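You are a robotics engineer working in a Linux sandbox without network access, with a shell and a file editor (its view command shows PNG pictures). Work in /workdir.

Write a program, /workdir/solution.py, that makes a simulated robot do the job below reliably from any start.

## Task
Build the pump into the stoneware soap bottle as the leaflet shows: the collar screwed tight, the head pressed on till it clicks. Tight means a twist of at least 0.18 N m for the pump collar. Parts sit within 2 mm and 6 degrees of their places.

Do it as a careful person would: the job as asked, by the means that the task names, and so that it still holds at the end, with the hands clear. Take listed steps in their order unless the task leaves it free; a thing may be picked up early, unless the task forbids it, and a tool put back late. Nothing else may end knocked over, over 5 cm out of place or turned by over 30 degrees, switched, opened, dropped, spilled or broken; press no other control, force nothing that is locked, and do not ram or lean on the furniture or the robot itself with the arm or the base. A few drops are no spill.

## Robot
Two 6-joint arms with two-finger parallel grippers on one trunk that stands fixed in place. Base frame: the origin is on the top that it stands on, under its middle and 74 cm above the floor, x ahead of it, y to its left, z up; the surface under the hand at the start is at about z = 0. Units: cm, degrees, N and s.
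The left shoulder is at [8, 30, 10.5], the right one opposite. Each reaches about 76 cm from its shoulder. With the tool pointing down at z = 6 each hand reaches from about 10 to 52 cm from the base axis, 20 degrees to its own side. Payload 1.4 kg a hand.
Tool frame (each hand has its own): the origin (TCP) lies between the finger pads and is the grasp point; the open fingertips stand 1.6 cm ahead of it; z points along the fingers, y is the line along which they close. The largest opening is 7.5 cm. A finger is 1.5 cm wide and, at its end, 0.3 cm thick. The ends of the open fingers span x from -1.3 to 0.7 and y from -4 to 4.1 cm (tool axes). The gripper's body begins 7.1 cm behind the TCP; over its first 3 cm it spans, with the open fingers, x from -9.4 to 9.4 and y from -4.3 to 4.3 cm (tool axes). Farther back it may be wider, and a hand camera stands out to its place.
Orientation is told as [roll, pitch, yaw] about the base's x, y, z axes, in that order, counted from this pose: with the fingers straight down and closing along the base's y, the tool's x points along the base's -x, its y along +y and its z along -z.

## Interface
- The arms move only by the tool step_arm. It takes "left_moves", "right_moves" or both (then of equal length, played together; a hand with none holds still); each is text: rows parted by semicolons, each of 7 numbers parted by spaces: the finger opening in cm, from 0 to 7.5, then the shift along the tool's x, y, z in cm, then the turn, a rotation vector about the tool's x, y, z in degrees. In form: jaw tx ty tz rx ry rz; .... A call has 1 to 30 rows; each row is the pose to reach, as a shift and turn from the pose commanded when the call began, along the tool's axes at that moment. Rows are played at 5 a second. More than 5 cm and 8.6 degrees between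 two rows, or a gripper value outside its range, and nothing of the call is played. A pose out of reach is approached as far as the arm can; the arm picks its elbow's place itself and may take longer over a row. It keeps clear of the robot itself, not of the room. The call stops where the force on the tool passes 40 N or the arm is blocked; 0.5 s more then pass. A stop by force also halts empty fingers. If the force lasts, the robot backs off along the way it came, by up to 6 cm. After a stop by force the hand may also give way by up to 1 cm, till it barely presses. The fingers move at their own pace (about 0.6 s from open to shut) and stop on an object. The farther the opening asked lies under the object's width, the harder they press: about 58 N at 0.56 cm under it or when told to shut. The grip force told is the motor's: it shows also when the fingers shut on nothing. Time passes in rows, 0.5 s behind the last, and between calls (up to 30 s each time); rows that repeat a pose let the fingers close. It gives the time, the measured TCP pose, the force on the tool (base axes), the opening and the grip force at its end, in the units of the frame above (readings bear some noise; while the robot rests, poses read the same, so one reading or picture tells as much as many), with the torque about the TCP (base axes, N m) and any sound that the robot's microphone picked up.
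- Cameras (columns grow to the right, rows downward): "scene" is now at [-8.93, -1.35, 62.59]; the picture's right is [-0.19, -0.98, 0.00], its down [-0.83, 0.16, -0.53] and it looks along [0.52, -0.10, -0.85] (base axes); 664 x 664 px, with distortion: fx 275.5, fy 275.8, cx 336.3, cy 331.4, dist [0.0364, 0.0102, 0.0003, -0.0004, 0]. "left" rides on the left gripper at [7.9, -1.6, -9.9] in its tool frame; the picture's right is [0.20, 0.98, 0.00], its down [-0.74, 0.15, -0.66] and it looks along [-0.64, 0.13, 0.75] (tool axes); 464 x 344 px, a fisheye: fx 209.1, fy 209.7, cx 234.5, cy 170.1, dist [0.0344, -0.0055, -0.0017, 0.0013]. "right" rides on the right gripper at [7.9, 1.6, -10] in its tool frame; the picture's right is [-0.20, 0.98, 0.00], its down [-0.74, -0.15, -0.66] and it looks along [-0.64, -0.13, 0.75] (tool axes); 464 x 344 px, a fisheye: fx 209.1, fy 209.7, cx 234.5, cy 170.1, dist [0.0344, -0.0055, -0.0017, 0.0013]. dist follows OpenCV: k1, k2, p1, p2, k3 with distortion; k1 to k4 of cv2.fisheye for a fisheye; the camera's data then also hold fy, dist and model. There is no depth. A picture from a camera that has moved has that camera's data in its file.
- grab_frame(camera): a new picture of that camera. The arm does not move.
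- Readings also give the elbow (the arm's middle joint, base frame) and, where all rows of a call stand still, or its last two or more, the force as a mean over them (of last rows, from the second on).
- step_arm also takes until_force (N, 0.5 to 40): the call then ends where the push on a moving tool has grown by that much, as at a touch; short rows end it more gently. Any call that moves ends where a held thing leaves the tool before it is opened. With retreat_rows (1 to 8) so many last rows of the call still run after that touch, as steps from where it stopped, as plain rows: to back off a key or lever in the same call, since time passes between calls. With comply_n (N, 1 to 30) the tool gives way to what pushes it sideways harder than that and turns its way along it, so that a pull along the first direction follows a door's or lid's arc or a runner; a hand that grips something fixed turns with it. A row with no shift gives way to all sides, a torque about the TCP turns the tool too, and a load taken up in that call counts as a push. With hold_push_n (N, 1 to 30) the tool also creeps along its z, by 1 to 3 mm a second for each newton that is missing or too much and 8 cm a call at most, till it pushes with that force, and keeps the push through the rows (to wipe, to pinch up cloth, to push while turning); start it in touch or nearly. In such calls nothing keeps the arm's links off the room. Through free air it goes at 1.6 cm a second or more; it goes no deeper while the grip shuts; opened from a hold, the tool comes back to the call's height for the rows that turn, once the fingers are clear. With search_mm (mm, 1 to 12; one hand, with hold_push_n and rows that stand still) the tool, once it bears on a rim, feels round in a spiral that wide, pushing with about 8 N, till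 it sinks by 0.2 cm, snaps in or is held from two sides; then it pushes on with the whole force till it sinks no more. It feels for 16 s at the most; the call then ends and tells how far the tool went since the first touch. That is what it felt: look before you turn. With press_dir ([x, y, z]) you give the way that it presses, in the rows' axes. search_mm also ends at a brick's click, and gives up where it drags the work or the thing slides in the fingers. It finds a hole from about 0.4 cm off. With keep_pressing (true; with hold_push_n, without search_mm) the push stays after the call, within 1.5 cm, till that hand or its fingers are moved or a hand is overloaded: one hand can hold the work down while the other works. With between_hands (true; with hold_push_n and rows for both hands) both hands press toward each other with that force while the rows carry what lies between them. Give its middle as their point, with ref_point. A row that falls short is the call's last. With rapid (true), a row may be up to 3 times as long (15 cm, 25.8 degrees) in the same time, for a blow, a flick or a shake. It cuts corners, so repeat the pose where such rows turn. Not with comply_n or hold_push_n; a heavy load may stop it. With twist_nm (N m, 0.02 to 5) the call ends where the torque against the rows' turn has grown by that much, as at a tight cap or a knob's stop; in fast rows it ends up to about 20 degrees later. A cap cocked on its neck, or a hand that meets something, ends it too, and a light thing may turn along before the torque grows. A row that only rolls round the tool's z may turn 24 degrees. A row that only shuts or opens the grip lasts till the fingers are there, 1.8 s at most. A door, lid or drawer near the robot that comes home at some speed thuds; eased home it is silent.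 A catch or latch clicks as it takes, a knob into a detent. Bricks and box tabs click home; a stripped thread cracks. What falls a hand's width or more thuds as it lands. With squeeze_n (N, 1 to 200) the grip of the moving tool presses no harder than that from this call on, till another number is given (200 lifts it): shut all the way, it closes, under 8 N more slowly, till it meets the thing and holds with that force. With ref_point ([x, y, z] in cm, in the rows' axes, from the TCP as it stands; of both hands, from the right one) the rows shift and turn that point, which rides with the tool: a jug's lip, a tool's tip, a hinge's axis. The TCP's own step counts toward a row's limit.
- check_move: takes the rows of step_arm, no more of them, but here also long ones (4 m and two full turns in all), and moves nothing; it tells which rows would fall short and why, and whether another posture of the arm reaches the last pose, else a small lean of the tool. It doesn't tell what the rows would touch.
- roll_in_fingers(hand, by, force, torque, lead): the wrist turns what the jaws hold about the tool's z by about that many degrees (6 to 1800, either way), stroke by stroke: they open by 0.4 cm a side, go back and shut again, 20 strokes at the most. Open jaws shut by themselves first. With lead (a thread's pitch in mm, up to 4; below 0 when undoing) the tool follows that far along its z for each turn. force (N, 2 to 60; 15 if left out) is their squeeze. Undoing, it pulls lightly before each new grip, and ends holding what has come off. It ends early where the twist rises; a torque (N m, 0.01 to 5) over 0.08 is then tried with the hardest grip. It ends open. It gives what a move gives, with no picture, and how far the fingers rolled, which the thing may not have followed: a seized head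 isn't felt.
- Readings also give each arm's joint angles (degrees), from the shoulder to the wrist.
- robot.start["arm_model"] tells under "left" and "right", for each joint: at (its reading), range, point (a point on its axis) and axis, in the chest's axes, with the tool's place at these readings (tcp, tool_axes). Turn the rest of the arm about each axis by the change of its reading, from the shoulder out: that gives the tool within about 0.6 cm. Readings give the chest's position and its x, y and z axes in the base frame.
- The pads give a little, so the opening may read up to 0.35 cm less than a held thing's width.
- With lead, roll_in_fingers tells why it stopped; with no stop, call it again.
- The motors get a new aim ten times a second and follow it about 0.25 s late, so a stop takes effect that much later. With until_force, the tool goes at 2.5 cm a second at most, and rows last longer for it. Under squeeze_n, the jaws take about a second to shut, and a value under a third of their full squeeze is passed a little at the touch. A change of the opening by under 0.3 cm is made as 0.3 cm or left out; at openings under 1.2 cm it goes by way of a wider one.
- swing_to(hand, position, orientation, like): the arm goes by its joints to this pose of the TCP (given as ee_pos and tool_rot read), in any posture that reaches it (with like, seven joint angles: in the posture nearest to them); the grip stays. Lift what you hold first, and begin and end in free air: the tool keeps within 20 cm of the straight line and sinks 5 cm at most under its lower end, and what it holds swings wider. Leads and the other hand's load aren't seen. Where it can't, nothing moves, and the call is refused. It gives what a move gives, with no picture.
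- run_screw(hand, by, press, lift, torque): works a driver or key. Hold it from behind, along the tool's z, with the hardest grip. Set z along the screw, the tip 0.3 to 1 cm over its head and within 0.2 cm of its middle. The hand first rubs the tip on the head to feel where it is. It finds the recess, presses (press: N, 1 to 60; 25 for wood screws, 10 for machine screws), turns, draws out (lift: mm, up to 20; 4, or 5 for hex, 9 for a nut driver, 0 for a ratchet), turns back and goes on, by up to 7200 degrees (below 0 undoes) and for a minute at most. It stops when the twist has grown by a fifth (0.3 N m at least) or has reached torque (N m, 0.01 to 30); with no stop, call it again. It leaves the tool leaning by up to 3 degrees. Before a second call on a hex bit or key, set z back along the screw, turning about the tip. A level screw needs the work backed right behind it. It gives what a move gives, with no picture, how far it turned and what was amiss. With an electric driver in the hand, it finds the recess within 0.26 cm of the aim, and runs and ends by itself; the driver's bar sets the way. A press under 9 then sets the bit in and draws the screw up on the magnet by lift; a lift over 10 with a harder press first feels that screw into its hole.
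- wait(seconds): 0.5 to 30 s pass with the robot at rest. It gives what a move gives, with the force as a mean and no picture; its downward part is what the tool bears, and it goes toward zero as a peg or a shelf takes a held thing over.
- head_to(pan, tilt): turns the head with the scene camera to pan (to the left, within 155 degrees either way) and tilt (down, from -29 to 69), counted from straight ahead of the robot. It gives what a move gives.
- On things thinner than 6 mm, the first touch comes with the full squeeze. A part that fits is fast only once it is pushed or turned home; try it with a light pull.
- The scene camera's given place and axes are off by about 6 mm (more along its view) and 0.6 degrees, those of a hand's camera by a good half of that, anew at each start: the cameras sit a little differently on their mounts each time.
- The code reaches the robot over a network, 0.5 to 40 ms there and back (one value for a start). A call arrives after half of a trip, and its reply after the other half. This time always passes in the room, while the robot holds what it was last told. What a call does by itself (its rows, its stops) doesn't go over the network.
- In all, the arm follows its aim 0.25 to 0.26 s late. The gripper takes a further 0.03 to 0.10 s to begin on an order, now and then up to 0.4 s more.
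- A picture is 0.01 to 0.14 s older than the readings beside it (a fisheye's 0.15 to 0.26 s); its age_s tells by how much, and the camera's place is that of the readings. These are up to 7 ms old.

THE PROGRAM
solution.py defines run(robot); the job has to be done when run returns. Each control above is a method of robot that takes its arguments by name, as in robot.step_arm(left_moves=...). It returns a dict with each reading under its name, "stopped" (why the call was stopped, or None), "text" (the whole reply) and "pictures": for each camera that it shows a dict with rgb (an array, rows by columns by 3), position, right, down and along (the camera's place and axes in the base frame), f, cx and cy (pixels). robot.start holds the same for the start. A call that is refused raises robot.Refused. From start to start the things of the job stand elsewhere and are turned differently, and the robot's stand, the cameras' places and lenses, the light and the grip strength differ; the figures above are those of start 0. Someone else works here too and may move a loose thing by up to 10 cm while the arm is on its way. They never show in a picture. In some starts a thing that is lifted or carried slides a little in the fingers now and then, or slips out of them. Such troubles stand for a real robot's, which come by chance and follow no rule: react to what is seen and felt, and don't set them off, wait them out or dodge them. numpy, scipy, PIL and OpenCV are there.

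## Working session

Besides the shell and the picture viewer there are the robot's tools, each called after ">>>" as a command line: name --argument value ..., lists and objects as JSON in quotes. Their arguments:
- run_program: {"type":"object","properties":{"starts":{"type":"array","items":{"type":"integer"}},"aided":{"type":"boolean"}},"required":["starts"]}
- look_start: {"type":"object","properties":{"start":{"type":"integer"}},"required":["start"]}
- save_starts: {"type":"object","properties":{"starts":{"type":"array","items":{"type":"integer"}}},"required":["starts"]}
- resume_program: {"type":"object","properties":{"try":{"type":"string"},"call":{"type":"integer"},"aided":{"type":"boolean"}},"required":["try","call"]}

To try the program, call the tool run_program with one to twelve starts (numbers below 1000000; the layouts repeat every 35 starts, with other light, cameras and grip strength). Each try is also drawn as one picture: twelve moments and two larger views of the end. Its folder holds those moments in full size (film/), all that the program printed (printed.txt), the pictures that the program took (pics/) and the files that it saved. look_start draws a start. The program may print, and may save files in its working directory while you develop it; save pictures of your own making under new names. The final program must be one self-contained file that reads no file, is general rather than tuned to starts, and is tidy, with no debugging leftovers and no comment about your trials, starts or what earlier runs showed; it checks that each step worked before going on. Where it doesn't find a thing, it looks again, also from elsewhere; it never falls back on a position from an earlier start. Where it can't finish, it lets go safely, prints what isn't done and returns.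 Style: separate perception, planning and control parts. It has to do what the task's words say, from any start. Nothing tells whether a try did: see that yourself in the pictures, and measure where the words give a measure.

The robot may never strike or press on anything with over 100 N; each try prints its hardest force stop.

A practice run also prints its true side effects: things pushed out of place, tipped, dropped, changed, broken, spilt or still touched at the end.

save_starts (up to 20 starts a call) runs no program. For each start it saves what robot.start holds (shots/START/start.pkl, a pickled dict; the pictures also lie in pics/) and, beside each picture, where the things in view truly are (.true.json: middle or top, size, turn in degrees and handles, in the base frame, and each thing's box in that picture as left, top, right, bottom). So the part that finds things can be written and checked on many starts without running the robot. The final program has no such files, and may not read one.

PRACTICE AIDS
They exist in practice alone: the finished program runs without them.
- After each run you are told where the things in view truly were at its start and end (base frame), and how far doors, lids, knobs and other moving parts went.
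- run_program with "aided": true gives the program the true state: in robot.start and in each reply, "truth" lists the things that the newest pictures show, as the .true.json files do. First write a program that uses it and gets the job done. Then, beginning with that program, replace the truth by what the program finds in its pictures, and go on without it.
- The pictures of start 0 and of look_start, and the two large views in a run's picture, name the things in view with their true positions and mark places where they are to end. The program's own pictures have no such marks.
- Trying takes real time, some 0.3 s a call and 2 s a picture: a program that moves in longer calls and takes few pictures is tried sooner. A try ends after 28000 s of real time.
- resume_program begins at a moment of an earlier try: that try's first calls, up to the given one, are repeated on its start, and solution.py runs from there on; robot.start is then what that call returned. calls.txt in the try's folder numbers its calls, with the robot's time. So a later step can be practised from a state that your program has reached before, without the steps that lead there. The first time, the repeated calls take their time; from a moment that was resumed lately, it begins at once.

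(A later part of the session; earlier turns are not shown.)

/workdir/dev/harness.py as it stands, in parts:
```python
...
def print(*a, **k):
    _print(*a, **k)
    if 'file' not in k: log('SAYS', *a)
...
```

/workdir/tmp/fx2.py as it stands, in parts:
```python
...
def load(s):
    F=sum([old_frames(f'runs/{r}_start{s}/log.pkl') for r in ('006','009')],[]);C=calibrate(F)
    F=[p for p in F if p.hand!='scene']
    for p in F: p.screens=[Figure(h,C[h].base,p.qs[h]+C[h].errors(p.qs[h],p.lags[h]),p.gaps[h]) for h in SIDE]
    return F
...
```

```bash
cd /workdir; cat src/40_planning.py
```

```text
# ======================================================================================
# PLANNING 1: what is in the way, routes round it, and places to look from
# ======================================================================================


class Room:
    """All that is known to stand on the table."""

    FLOOR_ALLOWANCE = 0.3  # the fingers may come this much nearer to what things rest on

    def __init__(self, board):
        self.board = board
        self.fixtures = [Thing(kind, board.pose @ pose([*at, BOARD_TOP]), spread(0, 0)) for kind, at in FIXTURES]
        self.things = {}
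        self.built, self.steadied = ["bottle"], None
        self.leaflet = board.pose @ pose([17.5, 0, 0], rot_y(20))

    def expect_on_peg(self, kind):
        self.things[kind.name] = Thing(kind, pose(apply(self.board.pose, PEG_SEATS[kind])))

    def obstacles(self, skip=()):
        return [thing for thing in (*self.fixtures, *self.things.values()) if thing not in skip]

    def floor(self, points):
        """Height of the board or the table under these points."""
        return BOARD_TOP * (np.abs(apply(inverse(self.board.pose), points)[..., :2]) < BOARD_HALF).all(-1)

    def clearance(self, spheres, skip=()):
        centres, radii = spheres[:, :3], spheres[:, 3]
        gaps = np.minimum(centres[:, 2], self.board.distance(centres)) + self.FLOOR_ALLOWANCE
        gaps = np.minimum(gaps, -apply(inverse(self.leaflet), centres)[:, 0])
        gaps = np.minimum(gaps, np.hypot(centres[:, 0], centres[:, 1]) - 5.5)
        gaps = np.minimum(gaps, np.maximum(47 - np.abs(centres[:, 1]), centres[:, 2] - 28))
        foot = np.hypot(centres[:, 0] - 6, np.abs(centres[:, 1]) - 30)
        gaps = np.minimum(gaps, np.maximum(foot - 7.5, centres[:, 2] - 15))
        least = (gaps - radii).min()
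        for thing in self.obstacles(skip):
            middle = apply(thing.pose, thing.kind.middle)
            near = np.linalg.norm(centres - middle, axis=1) - radii - thing.kind.radius < min(least, 4)
            if near.any():
                least = min(least, (thing.distance(centres[near]) - radii[near]).min())
        return min(least, 4)


def spheres_apart(a, b):
    return (cdist(a[:, :3], b[:, :3]) - a[:, 3:] - b[:, 3]).min()


class Planner:
    """Finds postures and routes. Joint angles here are true ones, not readings."""

    def __init__(self, room, arms):
        self.room, self.arms = room, arms
        self.random = np.random.default_rng(0)

    def margin(self, hand, q):
        """Degrees to the nearest end of a joint's range."""
        return -99.0 if q is None else joint_margin(q - self.arms[hand].calibration.values[12:18])

    def joints(self, hand, tool, margin=2.0):
        q = backward(hand, inverse(self.arms[hand].base) @ tool)
        return q if self.margin(hand, q) >= margin else None

    def clearance(self, hand, q, gap=None, skip=(), others=None, loaded=True):
        """The least distance of an arm from anything; others are figures in place of the other arm."""
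        arm = self.arms[hand]
        figure = arm.figure(q, gap, loaded)
        least = min(self.room.clearance(figure.spheres, (arm.held, *skip)),
                    spheres_apart(figure.spheres[:-len(figure.links)], figure.upper_arm[:-1]))
        for other in [self.arms[OTHER[hand]].standing] if others is None else others:
            if least > 0:
                least = min(least, spheres_apart(figure.spheres, np.vstack([other.spheres, other.upper_arm])) - 0.8)
        return least

    def crowding(self, hand, q):
        """A cost for coming near anything with more than the fingertips."""
        arm = self.arms[hand]
        spheres = Figure(hand, arm.base, q, 3).spheres
        return max(0, 1.8 - self.room.clearance(spheres[spheres[:, 3] > 0.7], [arm.held]))

    def route(self, hand, goal, need=2.0):
        """Joint angles to pass on the way to goal, or None. Near its ends a route may be as tight as they are."""
        start = self.arms[hand].angles

        def lowest(q):
            spheres = self.arms[hand].figure(q).spheres
            return (spheres[:, 2] - spheres[:, 3]).min()

        ends = np.array([start, goal])
        tight = np.array([min(self.clearance(hand, end), need) - 0.25 for end in ends])
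        low = np.array([lowest(end) - 0.5 for end in ends])

        def roomy(q):
            away = sweep(q - ends)
            return (lowest(q) >= min(3.2 * need, *(low + 0.12 * away))
                    and self.clearance(hand, q) >= min(need, *(tight + 0.06 * away)))

        def open_way(a, b):
            shares = np.linspace(0, 1, int(sweep(b - a) / 2.0) + 3)[1:-1]
            return all(roomy(a + share * (b - a)) for share in self.random.permutation(shares))

        if open_way(start, goal):
            return [goal]
        trees = [[start]], [[goal]]
        for attempt in range(400):
            share = np.clip(self.random.uniform(-0.3, 1.3), 0, 1)
            scatter = self.random.uniform(0.2, 1) * min(28, 7 + attempt / 5)
            via = start + (goal - start) * share + scatter * (self.random.normal(size=6) - [0, 0.8, 0.8, 0, 0, 0])
            if self.margin(hand, via) < 3 or not roomy(via):
                continue
            ways = []
            for tree in trees:
                near = [tree[0], *sorted(tree[1:], key=lambda way: np.abs(way[-1] - via).sum())[:2]]
                way = next((way + [via] for way in near if open_way(way[-1], via)), None)
                if way:
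                    tree.append(way)
                    ways.append(way)
            if len(ways) == 2:
                return ways[0][1:] + ways[1][-2::-1]
        return None

    def _posture_looking(self, hand, eye, target):
        """A random posture with the camera at eye and the target in the free part of its picture."""
        mount = self.arms[hand].calibration.mount
        ray = mount[:3, :3] @ rot_y(self.random.uniform(-28, 28)) @ rot_x(self.random.uniform(8, 28)) @ UP
        sight = unit(target - eye)
        turn = rot(sight * self.random.uniform(-180, 180)) @ rot_between(ray, sight)
        return self.joints(hand, pose(eye - turn @ mount[:3, 3], turn), 4)

    def lookouts(self, hand, target, distances, elevations, need=1.5, count=25, tries=1500, avoid=None):
        """Up to count postures, each with its camera's place, that look at a target. They keep
        clear of the other arm: as it stands, or else in all the figures given."""
        found = []
        for _ in range(tries):
            way = rot_z(self.random.uniform(-180, 180)) @ rot_y(-self.random.uniform(*elevations))
            eye = target + way[:, 0] * self.random.uniform(*distances)
            q = self._posture_looking(hand, eye, target)
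            if q is not None and q[2] > -48 and self.clearance(hand, q, others=avoid) >= need:
                found.append((q, eye))
                if len(found) == count:
                    break
        return found

    def view(self, hand, q, points, screens=()):
        """Which points the camera of a hand in this posture would show."""
        figure = self.arms[hand].figure(q)
        camera = figure.tool @ self.arms[hand].calibration.mount
        rays = unit(apply(inverse(camera), points))
        seen = (np.abs(rays[:, 1]) < 0.66) & (rays[:, 2] > 0.55)
        for screen in (figure, *screens):
            seen &= ~screen.hides(camera[:3, 3], points)
        return seen

    def post(self, hand, mouth, tall, figures):
        """A posture from which a hand watches, from the side, how the other one (in these figures)
        brings a part that tall to the mouth; or None."""
        worker = self.arms[OTHER[hand]]
        ring = mouth + np.array([rot_z(turn)[:, 0] * 0.9 + UP * z for turn in range(0, 360, 45)
                                 for z in (-0.5, 0, 0.6, 0.6 * tall)])
        own = unit(((figures[-1].tool @ worker.calibration.mount)[:3, 3] - mouth) * [1, 1, 0])

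        def worth(spot):
            q, eye = spot
            sight = unit(eye - mouth)
            return ((0.2 + abs(np.cross(own, sight)[2])) * (1 - sight[2] ** 2) / max(11, np.linalg.norm(eye - mouth))
                    * self.view(hand, q, ring, figures[-1:]).mean() ** 3 / (1 + sweep(q - self.arms[hand].angles) / 400))

        spots = self.lookouts(hand, mouth + UP * tall / 4, (9 + tall / 2, 15 + tall / 2), (10, 45), 2.2, 30, 2500, figures)
        spots += self.lookouts(hand, mouth + UP * tall / 4, (15, 26), (10, 60), 2.2, 31 - len(spots), 1500, figures)
        return max(spots, key=worth)[0] if spots else None

    def rest(self, hand):
        return self.joints(hand, pose([27, 31 * SIDE[hand], 19], tool_axes(-12 * SIDE[hand], 22)), -10)
```

```bash
cd /workdir; cat > tmp/t2.py <<'E'
import sys,pickle,numpy as np
np.set_printoptions(precision=2,suppress=True,linewidth=200)
T=pickle.load(open('/workdir/runs/%s/trace.pkl'%sys.argv[1],'rb'))['trace']
h=sys.argv[2];a,b=int(sys.argv[3]),int(sys.argv[4]);last=None
for c,n,d in T:
    cmd,rd,F,M,g=d[h]
    if a<=c<=b and last is not None and cmd is not None:
        print(c,'dcmd',cmd-last[0],'dq',rd-last[1],'lag',cmd-rd,'F',F)
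    if c==a: print('q',rd)
    last=(cmd,rd)
E
python3 tmp/t2.py 023_start33 right 546 596 | sed 's/  */ /g; s/\[ /[/g; s/ \]/]/g'
```

```text
546 dcmd [28.44 29.62 -31.48 -24.77 -58.49 -115.13] dq [27.6 27.95 -31.21 -23.24 -56.26 -113.7] lag [0.96 0.12 -1.49 -0.09 -2.4 -1.77] F [-0.8 -2.6 -1.]
q [68.88 25.34 3.9 49.29 -69.49 -93.6]
547 dcmd [2.44 2.6 -1.63 -2.19 -4.64 -9.04] dq [2.45 2.26 -1.3 -2.79 -5.12 -10.99] lag [0.95 0.46 -1.82 0.51 -1.93 0.18] F [0.7 -3.1 -0.7]
550 dcmd [0.27 -2.83 5.32 -3.82 0.27 0.78] dq [0.1 -0.12 2.75 -2.81 -0.01 0.29] lag [1.13 -2.24 0.75 -0.5 -1.65 0.66] F [0.1 2. -1.]
553 dcmd [-1.13 -0.16 -0.63 0.32 0.33 -0.56] dq [-0.36 -0.55 0.71 -2.01 0.02 -0.91] lag [0.36 -1.85 -0.58 1.83 -1.34 1.01] F [-0.1 1.3 -0.8]
554 dcmd [1.11 -0.32 0.47 0.13 -0.21 -0.93] dq [0.35 0.53 0.2 1.31 -0.03 -0.39] lag [1.12 -2.7 -0.32 0.65 -1.52 0.47] F [0.7 -0.4 -1.5]
555 dcmd [-1.12 -0.12 0.2 -2.05 -0.11 -0.35] dq [-0.35 -0.69 -0.13 -1.78 -0.1 -0.09] lag [0.34 -2.14 0.01 0.37 -1.53 0.21] F [-1. 1.8 0.2]
556 dcmd [1.15 2.05 0. 1.7 -0.33 0.96] dq [0.42 -0.06 0.32 -0.3 -0.18 -0.3] lag [1.08 -0.03 -0.3 2.38 -1.68 1.48] F [0.2 1.7 1.1]
559 dcmd [0.37 0. 3.47 -7.69 -4.31 -4.94] dq [0.34 -0.1 3.18 -6.41 -4.1 -4.] lag [1.11 0.08 -0.01 1.1 -1.88 0.54] F [0.6 -0.2 1.]
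562 dcmd [-2.07 1.14 2.81 -6.61 -0.36 -3.55] dq [-1.27 0.61 3.38 -7.61 -0.49 -4.71] lag [0.31 0.61 -0.57 2.1 -1.75 1.7] F [-0.2 0.8 -0.2]
565 dcmd [1.53 -2.97 0.45 -1.97 -0.42 -0.19] dq [0.76 -0.63 0.52 -2.09 -0.32 -0.19] lag [1.09 -1.73 -0.64 2.22 -1.85 1.7] F [-0.1 2.8 -0.8]
566 dcmd [-1.09 -0.35 0.52 0.08 1.65 -1.62] dq [-0.4 -0.1 1.04 -0.32 0.01 -1.31] lag [0.4 -1.98 -1.16 2.62 -0.21 1.39] F [0.7 1.6 -0.2]
567 dcmd [1.07 -0.44 1.04 -4.24 0.01 -2.37] dq [0.4 -0.21 -0.12 -1.3 0. -0.5] lag [1.07 -2.21 -0. -0.32 -0.19 -0.48] F [-0.5 2.2 -0.8]
568 dcmd [-1.07 0.02 0. 2.3 -0. 0.35] dq [-0.35 -0.25 0.55 -0.09 0.01 -1.6] lag [0.35 -1.94 -0.54 2.07 -0.21 1.47] F [-0.4 1.6 -0.1]
569 dcmd [1.08 3.63 -3.06 3.98 -1.67 4.24] dq [0.48 1.56 -2.57 4.91 -0.12 5.01] lag [0.95 0.14 -1.04 1.14 -1.76 0.7] F [0.5 -1.4 -0.5]
570 dcmd [-0.95 -2.41 0.92 -0.96 -0.61 0.5] dq [-0.39 -0.09 0.26 -1.81 -0.59 -1.11] lag [0.38 -2.18 -0.38 1.99 -1.78 2.31] F [-0.9 2. 0.3]
573 dcmd [0.91 -0.26 0.26 0.91 1.59 -0.3] dq [0.27 -0.22 -0.01 2.9 0.09 2.3] lag [1.03 -2.22 -0.11 -0. -0.29 -0.29] F [0.6 0.8 -1.3]
574 dcmd [-1.03 -0.04 0. -1.98 0.09 -1.41] dq [-0.33 -0.4 0.39 -3.7 0.1 -2.9] lag [0.33 -1.86 -0.5 1.72 -0.3 1.2] F [0.2 1.7 -0.7]
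575 dcmd [1.03 1.77 0.39 0.89 -1.74 0.61] dq [0.37 -0.11 0.43 -1. -0.26 -0.61] lag [0.99 0.02 -0.55 3.61 -1.78 2.42] F [0.7 0.6 0.1]
576 dcmd [-0.99 0. 0.43 -0.92 -0.2 -0.55] dq [-0.33 0.01 0.16 0.4 -0.04 0.3] lag [0.33 0.01 -0.28 2.29 -1.94 1.56] F [-0.4 0.7 -0.3]
577 dcmd [0.99 -0. 0.16 -0.39 -0.05 -0.19] dq [0.37 0.25 0.26 1.51 -0.08 1.3] lag [0.94 -0.25 -0.37 0.39 -1.91 0.06] F [0.6 -1.6 0.5]
578 dcmd [-0.94 -2.15 0.25 -2.49 1.71 -1.72] dq [-0.38 -0.52 0.22 -4.52 0.11 -3.61] lag [0.38 -1.88 -0.34 2.41 -0.3 1.95] F [-0.3 2.3 -0.4]
581 dcmd [0.92 1.79 0.23 1.45 0.1 0.68] dq [0.22 -0.12 0.45 2.42 -0.02 1.61] lag [1.07 0.03 -0.57 1.45 -0.18 1.02] F [0.1 -0.7 0.]
582 dcmd [-1.07 -0. 0.45 -3.36 0. -2.31] dq [-0.35 0.22 -0.16 -1.09 -0. -0.69] lag [0.35 -0.19 0.04 -0.82 -0.18 -0.6] F [-0.1 -0.2 -0.2]
583 dcmd [1.09 0.1 0. 0.65 -1.98 0.49] dq [0.37 0.27 0.22 0.48 -0.2 0.39] lag [1.07 -0.36 -0.18 -0.66 -1.96 -0.5] F [-0.3 -0.5 0.3]
584 dcmd [-1.07 -2.03 0.06 -0.88 1.77 -0.74] dq [-0.37 -0.09 -0.3 -1.6 0.01 -1.1] lag [0.37 -2.31 0.18 0.06 -0.2 -0.14] F [-0.9 2. -0.2]
585 dcmd [1.09 2.22 -0.06 2.51 -2.09 2.04] dq [0.44 -0.17 0.54 -0.99 -0.49 -0.8] lag [1.01 0.08 -0.42 3.56 -1.8 2.7] F [0. 0.5 0.5]
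586 dcmd [-1.01 -0. 0.3 -1.11 1.6 -0.69] dq [-0.31 0.18 0.1 0.8 0.09 0.8] lag [0.31 -0.1 -0.21 1.64 -0.28 1.21] F [-0.3 1.1 -0.3]
589 dcmd [1.03 -2.04 0.09 -1.47 0.09 -1.11] dq [0.36 0.37 0.05 -0.61 -0.2 -0.31] lag [0.98 -2.51 -0.17 0.79 0. 0.4] F [-0.1 2.3 0.8]
590 dcmd [-0.98 0.31 0.05 -0.61 -2.16 1.06] dq [-0.32 -0.09 0.28 0.02 -0.51 1.32] lag [0.32 -2.11 -0.4 0.16 -1.64 0.14] F [0. 0.7 -1.2]
591 dcmd [0.99 -0.54 0.28 -0. 3.99 -1.75] dq [0.33 -0.26 -0.44 0.39 1.73 -1.21] lag [0.98 -2.39 0.32 -0.23 0.62 -0.4] F [0.5 0.2 -0.5]
592 dcmd [-0.98 2.3 -0.2 0.05 -3.86 2.11] dq [-0.24 -0.09 0.51 -1.5 -1.4 0.8] lag [0.25 -0. -0.39 1.32 -1.85 0.91] F [-0.3 -1.4 -0.2]
593 dcmd [0.98 -0. 0.27 0.66 1.65 -2.11] dq [0.33 0.11 -0.16 1.38 0.12 -1.01] lag [0.9 -0.11 0.04 0.6 -0.32 -0.18] F [-0.1 -1.5 0.1]
594 dcmd [-0.9 0.02 0. -2. -1.95 0.] dq [-0.32 0.06 0.28 -0.98 -0.74 -0.28] lag [0.32 -0.15 -0.23 -0.42 -1.54 0.1] F [-0.2 -0.8 -0.2]
```

```bash
cd /workdir; cat > tmp/t3.py <<'E'
import sys,pickle,numpy as np
np.set_printoptions(precision=1,suppress=True,linewidth=200)
T=pickle.load(open('/workdir/runs/%s/trace.pkl'%sys.argv[1],'rb'))['trace']
h=sys.argv[2];a,b=int(sys.argv[3]),int(sys.argv[4]);last=None
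for c,n,d in T:
    cmd,rd,F,M,g=d[h]
    if a<=c<=b and last is not None and cmd is not None and np.abs(rd-last[1]).max()>float(sys.argv[5]):
        print(c,n[:5],'q',rd.round(0),'dq',(rd-last[1]).round(0),'lag',(cmd-rd))
    last=(cmd,rd)
E
python3 tmp/t3.py 023_start33 right 430 552 2.5 | sed 's/  */ /g; s/\[ /[/g; s/ \]/]/g; s/\. / /g'; grep -n "NOTE\|REFUSED" runs/023_start33/log.txt | head -8 | cut -c1-200
```

```text
449 step_ q [-2 -17 19 76 14 -1.] dq [-11 -46 -7 1 -69 -84.] lag [-0.8 -0.9 -1.4 1.1 -0.6 -2.]
450 step_ q [-4 -23 18 76 4 -13.] dq [-2 -6 -1 0 -10 -12.] lag [-0.6 -0.9 -1.2 1 0.2 -1.1]
456 step_ q [20 29 10 47 54 99.] dq [24 52 -8 -29 51 112.] lag [0.9 0.2 -1.2 -0.3 1.7 0.7]
459 step_ q [23 29 12 40 54 104.] dq [3 -0 2 -7 0 5.] lag [0.9 -0.1 1.1 -0.8 1 0.8]
462 step_ q [26 31 14 33 53 108.] dq [3 2 2 -7 -1 5.] lag [0.9 0 1 -0.9 -0.7 1.1]
513 step_ q [18 30 9 49 56 97.] dq [-7 -1 -5 16 1 -11.] lag [-0.2 -2.3 -0.8 0.9 1.7 -0.8]
520 step_ q [24 -1 34 70 30 -29.] dq [5 -31 25 22 -27 -126.] lag [0.8 -2 0.6 1.4 -0.9 -2.7]
524 step_ q [23 13 27 84 -21 67.] dq [-1 13 -7 14 -50 99.] lag [0.8 -0.5 0.7 1.1 -0.6 0.4]
528 step_ q [43 -2 38 69 -13 19.] dq [20 -14 11 -15 9 -48.] lag [1.1 -0.6 0.5 -0.2 0.7 -0.3]
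530 step_ q [43 1 41 63 -13 20.] dq [0 3 3 -6 -1 0.] lag [0.9 -0.5 0.7 -0.2 -0.7 0.7]
540 step_ q [41 -2 35 72 -13 20.] dq [-1 -3 -6 9 -0 -0.] lag [-0 -1.7 -1.4 1.7 -0.2 -0.3]
546 step_ q [69 25 4 49 -69 -94.] dq [28 28 -31 -23 -56 -114.] lag [1 0.1 -1.5 -0.1 -2.4 -1.8]
547 step_ q [71 28 3 47 -75 -105.] dq [2 2 -1 -3 -5 -11.] lag [1 0.5 -1.8 0.5 -1.9 0.2]
550 step_ q [71 27 5 44 -75 -104.] dq [0 -0 3 -3 -0 0.] lag [1.1 -2.2 0.8 -0.5 -1.6 0.7]
40:[96 167s] NOTE step_arm stopped in row 7 (left hand): the held thing left the tool; the commanded pose is now the measured one ['stopped in row 7 (left hand): the held thing left the tool; the comm
276:[689 1088s] NOTE step_arm stopped in row 4 (right hand): the arm was blocked (hand on something outside); the commanded pose is now the measured one ['stops so far: 1', 'stopped in row 4 (right ha
277:[690 1090s] NOTE step_arm None ['stops so far: 1']
278:[691 1091s] NOTE step_arm None ['stops so far: 1']
279:[692 1093s] NOTE step_arm None ['stops so far: 1']
280:[693 1094s] NOTE step_arm None ['stops so far: 1']
284:[698 1097s] NOTE step_arm None ['stops so far: 1']
285:[699 1098s] NOTE step_arm None ['stops so far: 1']
```

```bash
cd /workdir; cat > tmp/t4.py <<'E'
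import sys,pickle,glob,numpy as np
np.set_printoptions(precision=1,suppress=True,linewidth=250)
for r in sys.argv[1:]:
  T=pickle.load(open('/workdir/runs/%s/trace.pkl'%r,'rb'))['trace']
  for h in ('left','right'):
    last=None;out=[]
    for c,n,d in T:
        cmd,rd,F,M,g=d[h]
        if n=='swing_to' and last is not None and last[0] is not cmd: out.append('|S%d'%c)
        if last is not None and cmd is not None and abs(rd-last[1])[0]>3 and n!='swing_to':
            out.append('%d:%.1f'%(c,(cmd-rd)[0]-.38*np.sign((rd-last[1])[0])))
        last=(cmd,rd)
    print(r,h,' '.join(out))
E
python3 tmp/t4.py 023_start33 023_start22 021_start0 021_start12
```

```text
023_start33 left 4:0.1 15:-0.1 18:-0.1 21:0.2 25:0.3 26:-0.2 40:-0.1 44:-0.0 57:0.4 62:-0.0 87:0.2 91:-1.1 |S103 104:-0.1 107:0.8 110:-0.1 115:-0.0 116:-0.2 127:-0.1 128:0.1 155:0.4 163:0.2 171:0.1 178:0.1 190:-0.0 196:-0.3 200:0.9 211:0.0 235:0.1 240:-0.3 244:0.9 280:0.3 297:-0.1 342:0.2 343:0.2 350:0.0 354:0.0 361:0.1 365:0.0 373:0.1 377:0.0 384:0.2 388:-0.1 395:0.1 399:0.0 406:0.2 410:0.1 418:0.0 422:-0.1 430:0.3 434:0.0 441:0.1 444:0.1 453:0.6 468:0.1 499:-0.1 510:0.0 517:0.4 518:0.1 542:-0.1 702:0.4 710:-0.1 713:1.0 716:1.0 719:0.2 738:0.1 741:0.1 744:0.1 745:0.8 748:0.5 768:-0.1 771:0.1 774:0.0 777:0.7 779:-0.1 785:1.4 789:-0.1 790:-0.2 793:0.6 794:0.6 797:0.1 800:0.8 822:0.3 825:0.0 828:0.4 846:0.1 849:-0.2 852:-0.4 855:0.8 874:0.1 877:-0.1 880:0.2 883:0.8 885:0.8 890:0.3 893:-0.0 896:-0.0 899:0.3 902:0.0 921:-0.1 924:0.1 927:0.0 931:0.6 949:-0.0 952:0.1 955:0.2 958:0.5 976:0.5 979:0.2 983:0.3 986:1.0
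023_start33 right |S2 6:-0.2 28:0.0 31:0.1 34:0.0 37:0.4 59:-0.2 82:-0.3 124:0.4 157:0.4 160:0.3 174:0.6 193:-0.4 208:0.3 238:-0.5 252:0.4 282:0.3 286:0.4 301:-0.1 338:0.2 339:0.5 449:-0.4 456:0.5 459:0.5 513:0.2 520:0.5 528:0.7 546:0.6 |S705 706:-0.1 707:-0.2 721:0.2 724:0.1 727:-0.0 731:-0.1 750:-0.0 753:0.0 756:-0.2 760:-0.3 761:-0.1 802:0.0 805:-0.1 809:-0.4 812:-0.1 830:-0.1 833:0.2 836:-0.3 839:0.1 857:0.1 863:-0.1 867:-0.6 904:-0.2 907:-0.2 914:0.4 933:-0.2 936:0.3 939:-0.0 942:-0.1 960:0.2 963:0.0 966:-0.3 969:0.1 988:0.0 991:-0.0 992:-0.2 995:-0.1 998:-0.2
023_start22 left 4:-0.6 15:-0.0 18:-0.0 21:-0.0 25:-0.3 41:-0.2 45:-0.2 52:0.1 58:0.3 80:0.1 106:0.0 139:0.4 147:0.9 155:-0.7 160:0.3 172:0.1 175:-0.3 191:-0.0 227:0.2 231:-0.1 244:-0.1 245:0.0 276:-0.0 290:0.1 317:-0.2 436:0.0 450:-0.1 466:-0.1 473:0.1 495:0.3 510:-0.1 515:-0.1 557:-0.0
023_start22 right |S2 6:0.0 27:-0.0 28:0.2 31:-0.0 34:0.1 38:-0.0 54:-0.0 82:-0.1 83:0.2 90:-0.7 103:-0.0 109:0.0 144:0.1 157:-0.6 177:0.0 180:-0.1 194:-0.0 222:0.1 225:-0.1 241:-0.1 278:0.0 282:-0.0 294:0.1 315:-0.3 320:-0.1 328:0.0 331:0.2 338:-0.1 341:-0.0 346:-0.2 349:-0.0 358:-0.1 361:-0.1 369:-0.0 372:0.0 379:-0.0 382:0.0 387:-0.1 390:-0.0 397:-0.1 400:0.0 407:0.1 410:-0.0 416:-0.1 419:-0.0 433:0.3 440:-0.1 443:0.0 446:-0.1 469:0.1 479:-0.8 491:0.1 492:-0.1 506:-0.0 512:0.1 559:-0.4
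021_start0 left 4:0.2 15:0.0 18:-0.3 22:0.2 25:-0.1 39:0.2 55:0.2 58:0.0 61:0.0 64:-0.1 69:0.1 72:0.2 84:0.0 119:0.1 126:0.0 127:0.1 217:0.2 225:0.8 237:0.3 242:0.1 257:-0.0 262:0.1 266:-0.6 274:0.3 281:0.1 304:0.1 318:-0.8 321:-0.3 329:0.2 337:0.0 342:0.1 476:0.4 511:0.7 525:0.8 526:0.6 531:1.0 585:0.5 586:0.7 594:0.5 598:0.5 605:0.6 609:0.4 621:0.5 625:0.4 634:0.7 638:0.5 645:0.6 649:0.4 657:0.7 661:0.5 669:0.6 673:0.3 682:0.6 686:0.5 695:0.6 699:0.4 710:0.1 778:0.9 785:0.5 816:0.6 836:0.3 841:0.5 923:0.9
021_start0 right |S2 6:0.1 27:-0.5 30:-0.1 33:-0.1 36:0.3 75:-0.4 87:0.1 117:0.1 136:-0.2 219:-0.0 222:-0.3 239:-0.4 260:0.2 277:-0.1 323:-0.3 326:0.1 339:-0.2 478:0.1 481:0.1 |S498 499:0.1 502:-0.0 505:-0.2 528:0.0 581:0.2 705:-0.2 706:0.1 713:-0.1 781:0.1 792:0.0 795:-0.0 799:0.0 812:0.0 813:-0.2 832:0.1 838:0.1 925:0.0
021_start12 left 4:-0.2 15:0.2 18:-0.0 21:-0.0 24:-0.5 39:0.1 42:-0.5 55:0.1 78:0.1 101:-0.8 104:-0.3 107:0.0 123:-0.0 124:0.0 158:0.2 173:-0.0 191:-0.7 207:0.1 231:-0.2 245:-0.1 271:0.2 281:0.1 407:-0.1 408:0.2 421:-0.0 441:0.1 470:0.1 504:0.0 513:0.2 516:0.1 533:0.4 534:0.1 585:0.1 586:-0.0
021_start12 right |S2 6:0.2 26:0.1 29:-0.2 30:-0.1 33:0.0 36:-0.0 45:-0.4 53:-0.4 58:-0.1 80:-0.0 83:-0.1 98:-0.0 116:0.1 120:-0.0 160:-0.2 165:-0.4 188:0.0 193:0.0 210:-0.1 228:0.1 233:-0.1 237:-0.7 248:-0.7 266:0.1 274:0.2 284:0.2 404:0.2 411:0.1 414:0.1 417:0.1 507:0.0 511:-0.1 519:0.0 530:0.0 531:0.0 537:0.2 588:0.3
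```

```bash
cd /workdir; python3 tmp/t3.py 023_start33 right 704 840 4 | sed 's/  */ /g; s/\[ /[/g; s/ \]/]/g; s/\. / /g' | head -24; echo; python3 tmp/t3.py 023_start33 right 1 200 4 | sed 's/  */ /g; s/\[ /[/g; s/ \]/]/g; s/\. / /g' | head -24
```

```text
706 step_ q [26 -5 10 56 -29 -49.] dq [-43 -34 1 29 59 70.] lag [-0.5 -1 0.7 1.5 1.7 1.4]
707 step_ q [-4 -24 18 77 5 -13.] dq [-30 -19 9 21 34 36.] lag [-0.6 -0.6 0.9 0.7 0.9 0.4]
721 step_ q [2 -10 46 75 37 43.] dq [6 14 28 -2 32 57.] lag [0.6 0.5 0.7 -0.8 1.2 0.8]
724 step_ q [50 0 26 48 27 74.] dq [48 10 -20 -27 -10 31.] lag [0.5 0.9 -1.4 -0.8 -0.9 0.5]
727 step_ q [34 8 5 82 13 -86.] dq [-15 8 -22 35 -14 -161.] lag [-0.4 1.1 -1.3 0.8 -0.8 -2.3]
731 step_ q [-4 -24 18 76 5 -13.] dq [-38 -32 14 -7 -8 75.] lag [-0.5 -0.6 1 -1 -0.6 0.5]
750 step_ q [7 -14 48 52 37 76.] dq [11 9 29 -23 32 89.] lag [0.4 0.5 0.8 -0.7 1.1 0.4]
753 step_ q [46 13 1 72 10 103.] dq [39 27 -47 19 -27 27.] lag [0.4 0.6 -1 0.9 -0.6 0.4]
756 step_ q [51 11 6 76 -19 -89.] dq [5 -2 5 5 -28 -192.] lag [0.2 -1.1 0.8 0.4 -1.1 -2.9]
757 step_ q [51 11 7 76 -21 -111.] dq [0 -0 1 0 -3 -22.] lag [0.3 -0.9 0.5 0.6 -0.9 -0.7]
760 step_ q [5 -18 16 76 0 -31.] dq [-46 -29 10 -0 22 80.] lag [-0.7 -0.6 0.7 0.2 1 1.2]
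761 step_ q [-4 -23 18 76 5 -14.] dq [-9 -6 2 -0 5 17.] lag [-0.5 -0.6 1 0.4 0.7 0.5]
802 step_ q [37 -4 24 73 1 -47.] dq [41 20 6 -3 -4 -33.] lag [0.4 0.7 0.6 -0.4 -0.8 -0.7]
805 step_ q [19 25 1 69 35 63.] dq [-18 28 -23 -5 34 110.] lag [-0.4 1.2 -1.5 -0.5 1.4 1.7]
806 step_ q [18 27 -1 68 38 71.] dq [-1 2 -2 -0 3 8.] lag [-0.5 1 -1.1 -0.4 1.1 0.6]
809 step_ q [28 -36 40 62 9 110.] dq [10 -63 41 -6 -28 38.] lag [-0 -0.5 0.9 -0.9 -0.3 0.]
812 step_ q [-4 -23 18 76 5 -14.] dq [-32 13 -22 14 -4 -124.] lag [-0.5 0.4 -1.1 0.7 -0.6 -0.7]
830 step_ q [26 11 24 73 32 42.] dq [30 34 6 -4 27 56.] lag [0.3 0.8 0.4 -0.4 1.2 0.6]
833 step_ q [-15 5 39 39 48 81.] dq [-42 -6 15 -34 16 39.] lag [-0.1 -1 0.9 -1.1 1.3 1.]
836 step_ q [7 0 34 73 37 103.] dq [22 -5 -5 34 -10 22.] lag [0.1 0.7 1.1 0.5 1.2 -0.1]
839 step_ q [-4 -23 18 76 5 -14.] dq [-11 -24 -16 4 -32 -117.] lag [-0.3 -0.3 -1.2 0.7 -0.6 -0.7]

6 step_ q [-4 -20 17 76 5 -15.] dq [-5 -46 33 -5 5 -15.] lag [-0.6 -0.4 0.8 -0.8 1 -0.9]
28 step_ q [34 -25 35 73 37 10.] dq [38 -4 17 -4 31 25.] lag [0.4 -0.6 1 -0.7 0.9 0.4]
31 step_ q [-9 -21 58 42 44 84.] dq [-43 4 23 -30 7 73.] lag [-0.3 0.4 0.9 -0.9 1.2 0.7]
34 step_ q [33 4 22 68 39 105.] dq [42 25 -36 26 -5 21.] lag [0.4 1 -1.2 0.6 -0.9 0.6]
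37 step_ q [-4 -22 18 76 5 -15.] dq [-38 -26 -4 8 -33 -119.] lag [0 -0.4 -1.3 0.8 -1 -0.4]
59 step_ q [41 -8 39 20 -7 72.] dq [46 15 21 -57 -12 87.] lag [0.2 0.8 0.4 -0.7 -0.6 0.4]
82 step_ q [-4 -22 18 76 5 -15.] dq [-45 -15 -21 57 12 -87.] lag [-0.6 -0.5 -0.9 0.6 1 -0.8]
124 step_ q [28 22 -11 47 31 -25.] dq [32 45 -28 -29 26 -11.] lag [0.8 0.2 -1.2 -0.9 1.3 -0.3]
157 step_ q [53 36 -10 83 32 -39.] dq [24 14 1 36 1 -14.] lag [0.8 -0.1 0.9 0.7 -0.7 -0.3]
160 step_ q [-3 -22 18 76 4 -13.] dq [-56 -58 29 -7 -28 26.] lag [-0.1 0.1 0.2 -0.5 -0 0.2]
174 step_ q [25 29 46 -73 32 95.] dq [28 51 28 -149 28 108.] lag [1 -0 1 -3 0.9 2.]
193 step_ q [-3 -21 20 69 5 -9.] dq [-28 -50 -27 145 -27 -106.] lag [-0.8 -0.8 -1.8 2.5 -0 -2.1]
194 step_ q [-4 -23 19 76 4 -14.] dq [-1 -2 -1 6 -1 -5.] lag [-0.7 -0.7 -1.5 1.1 -0.1 -1.]
```

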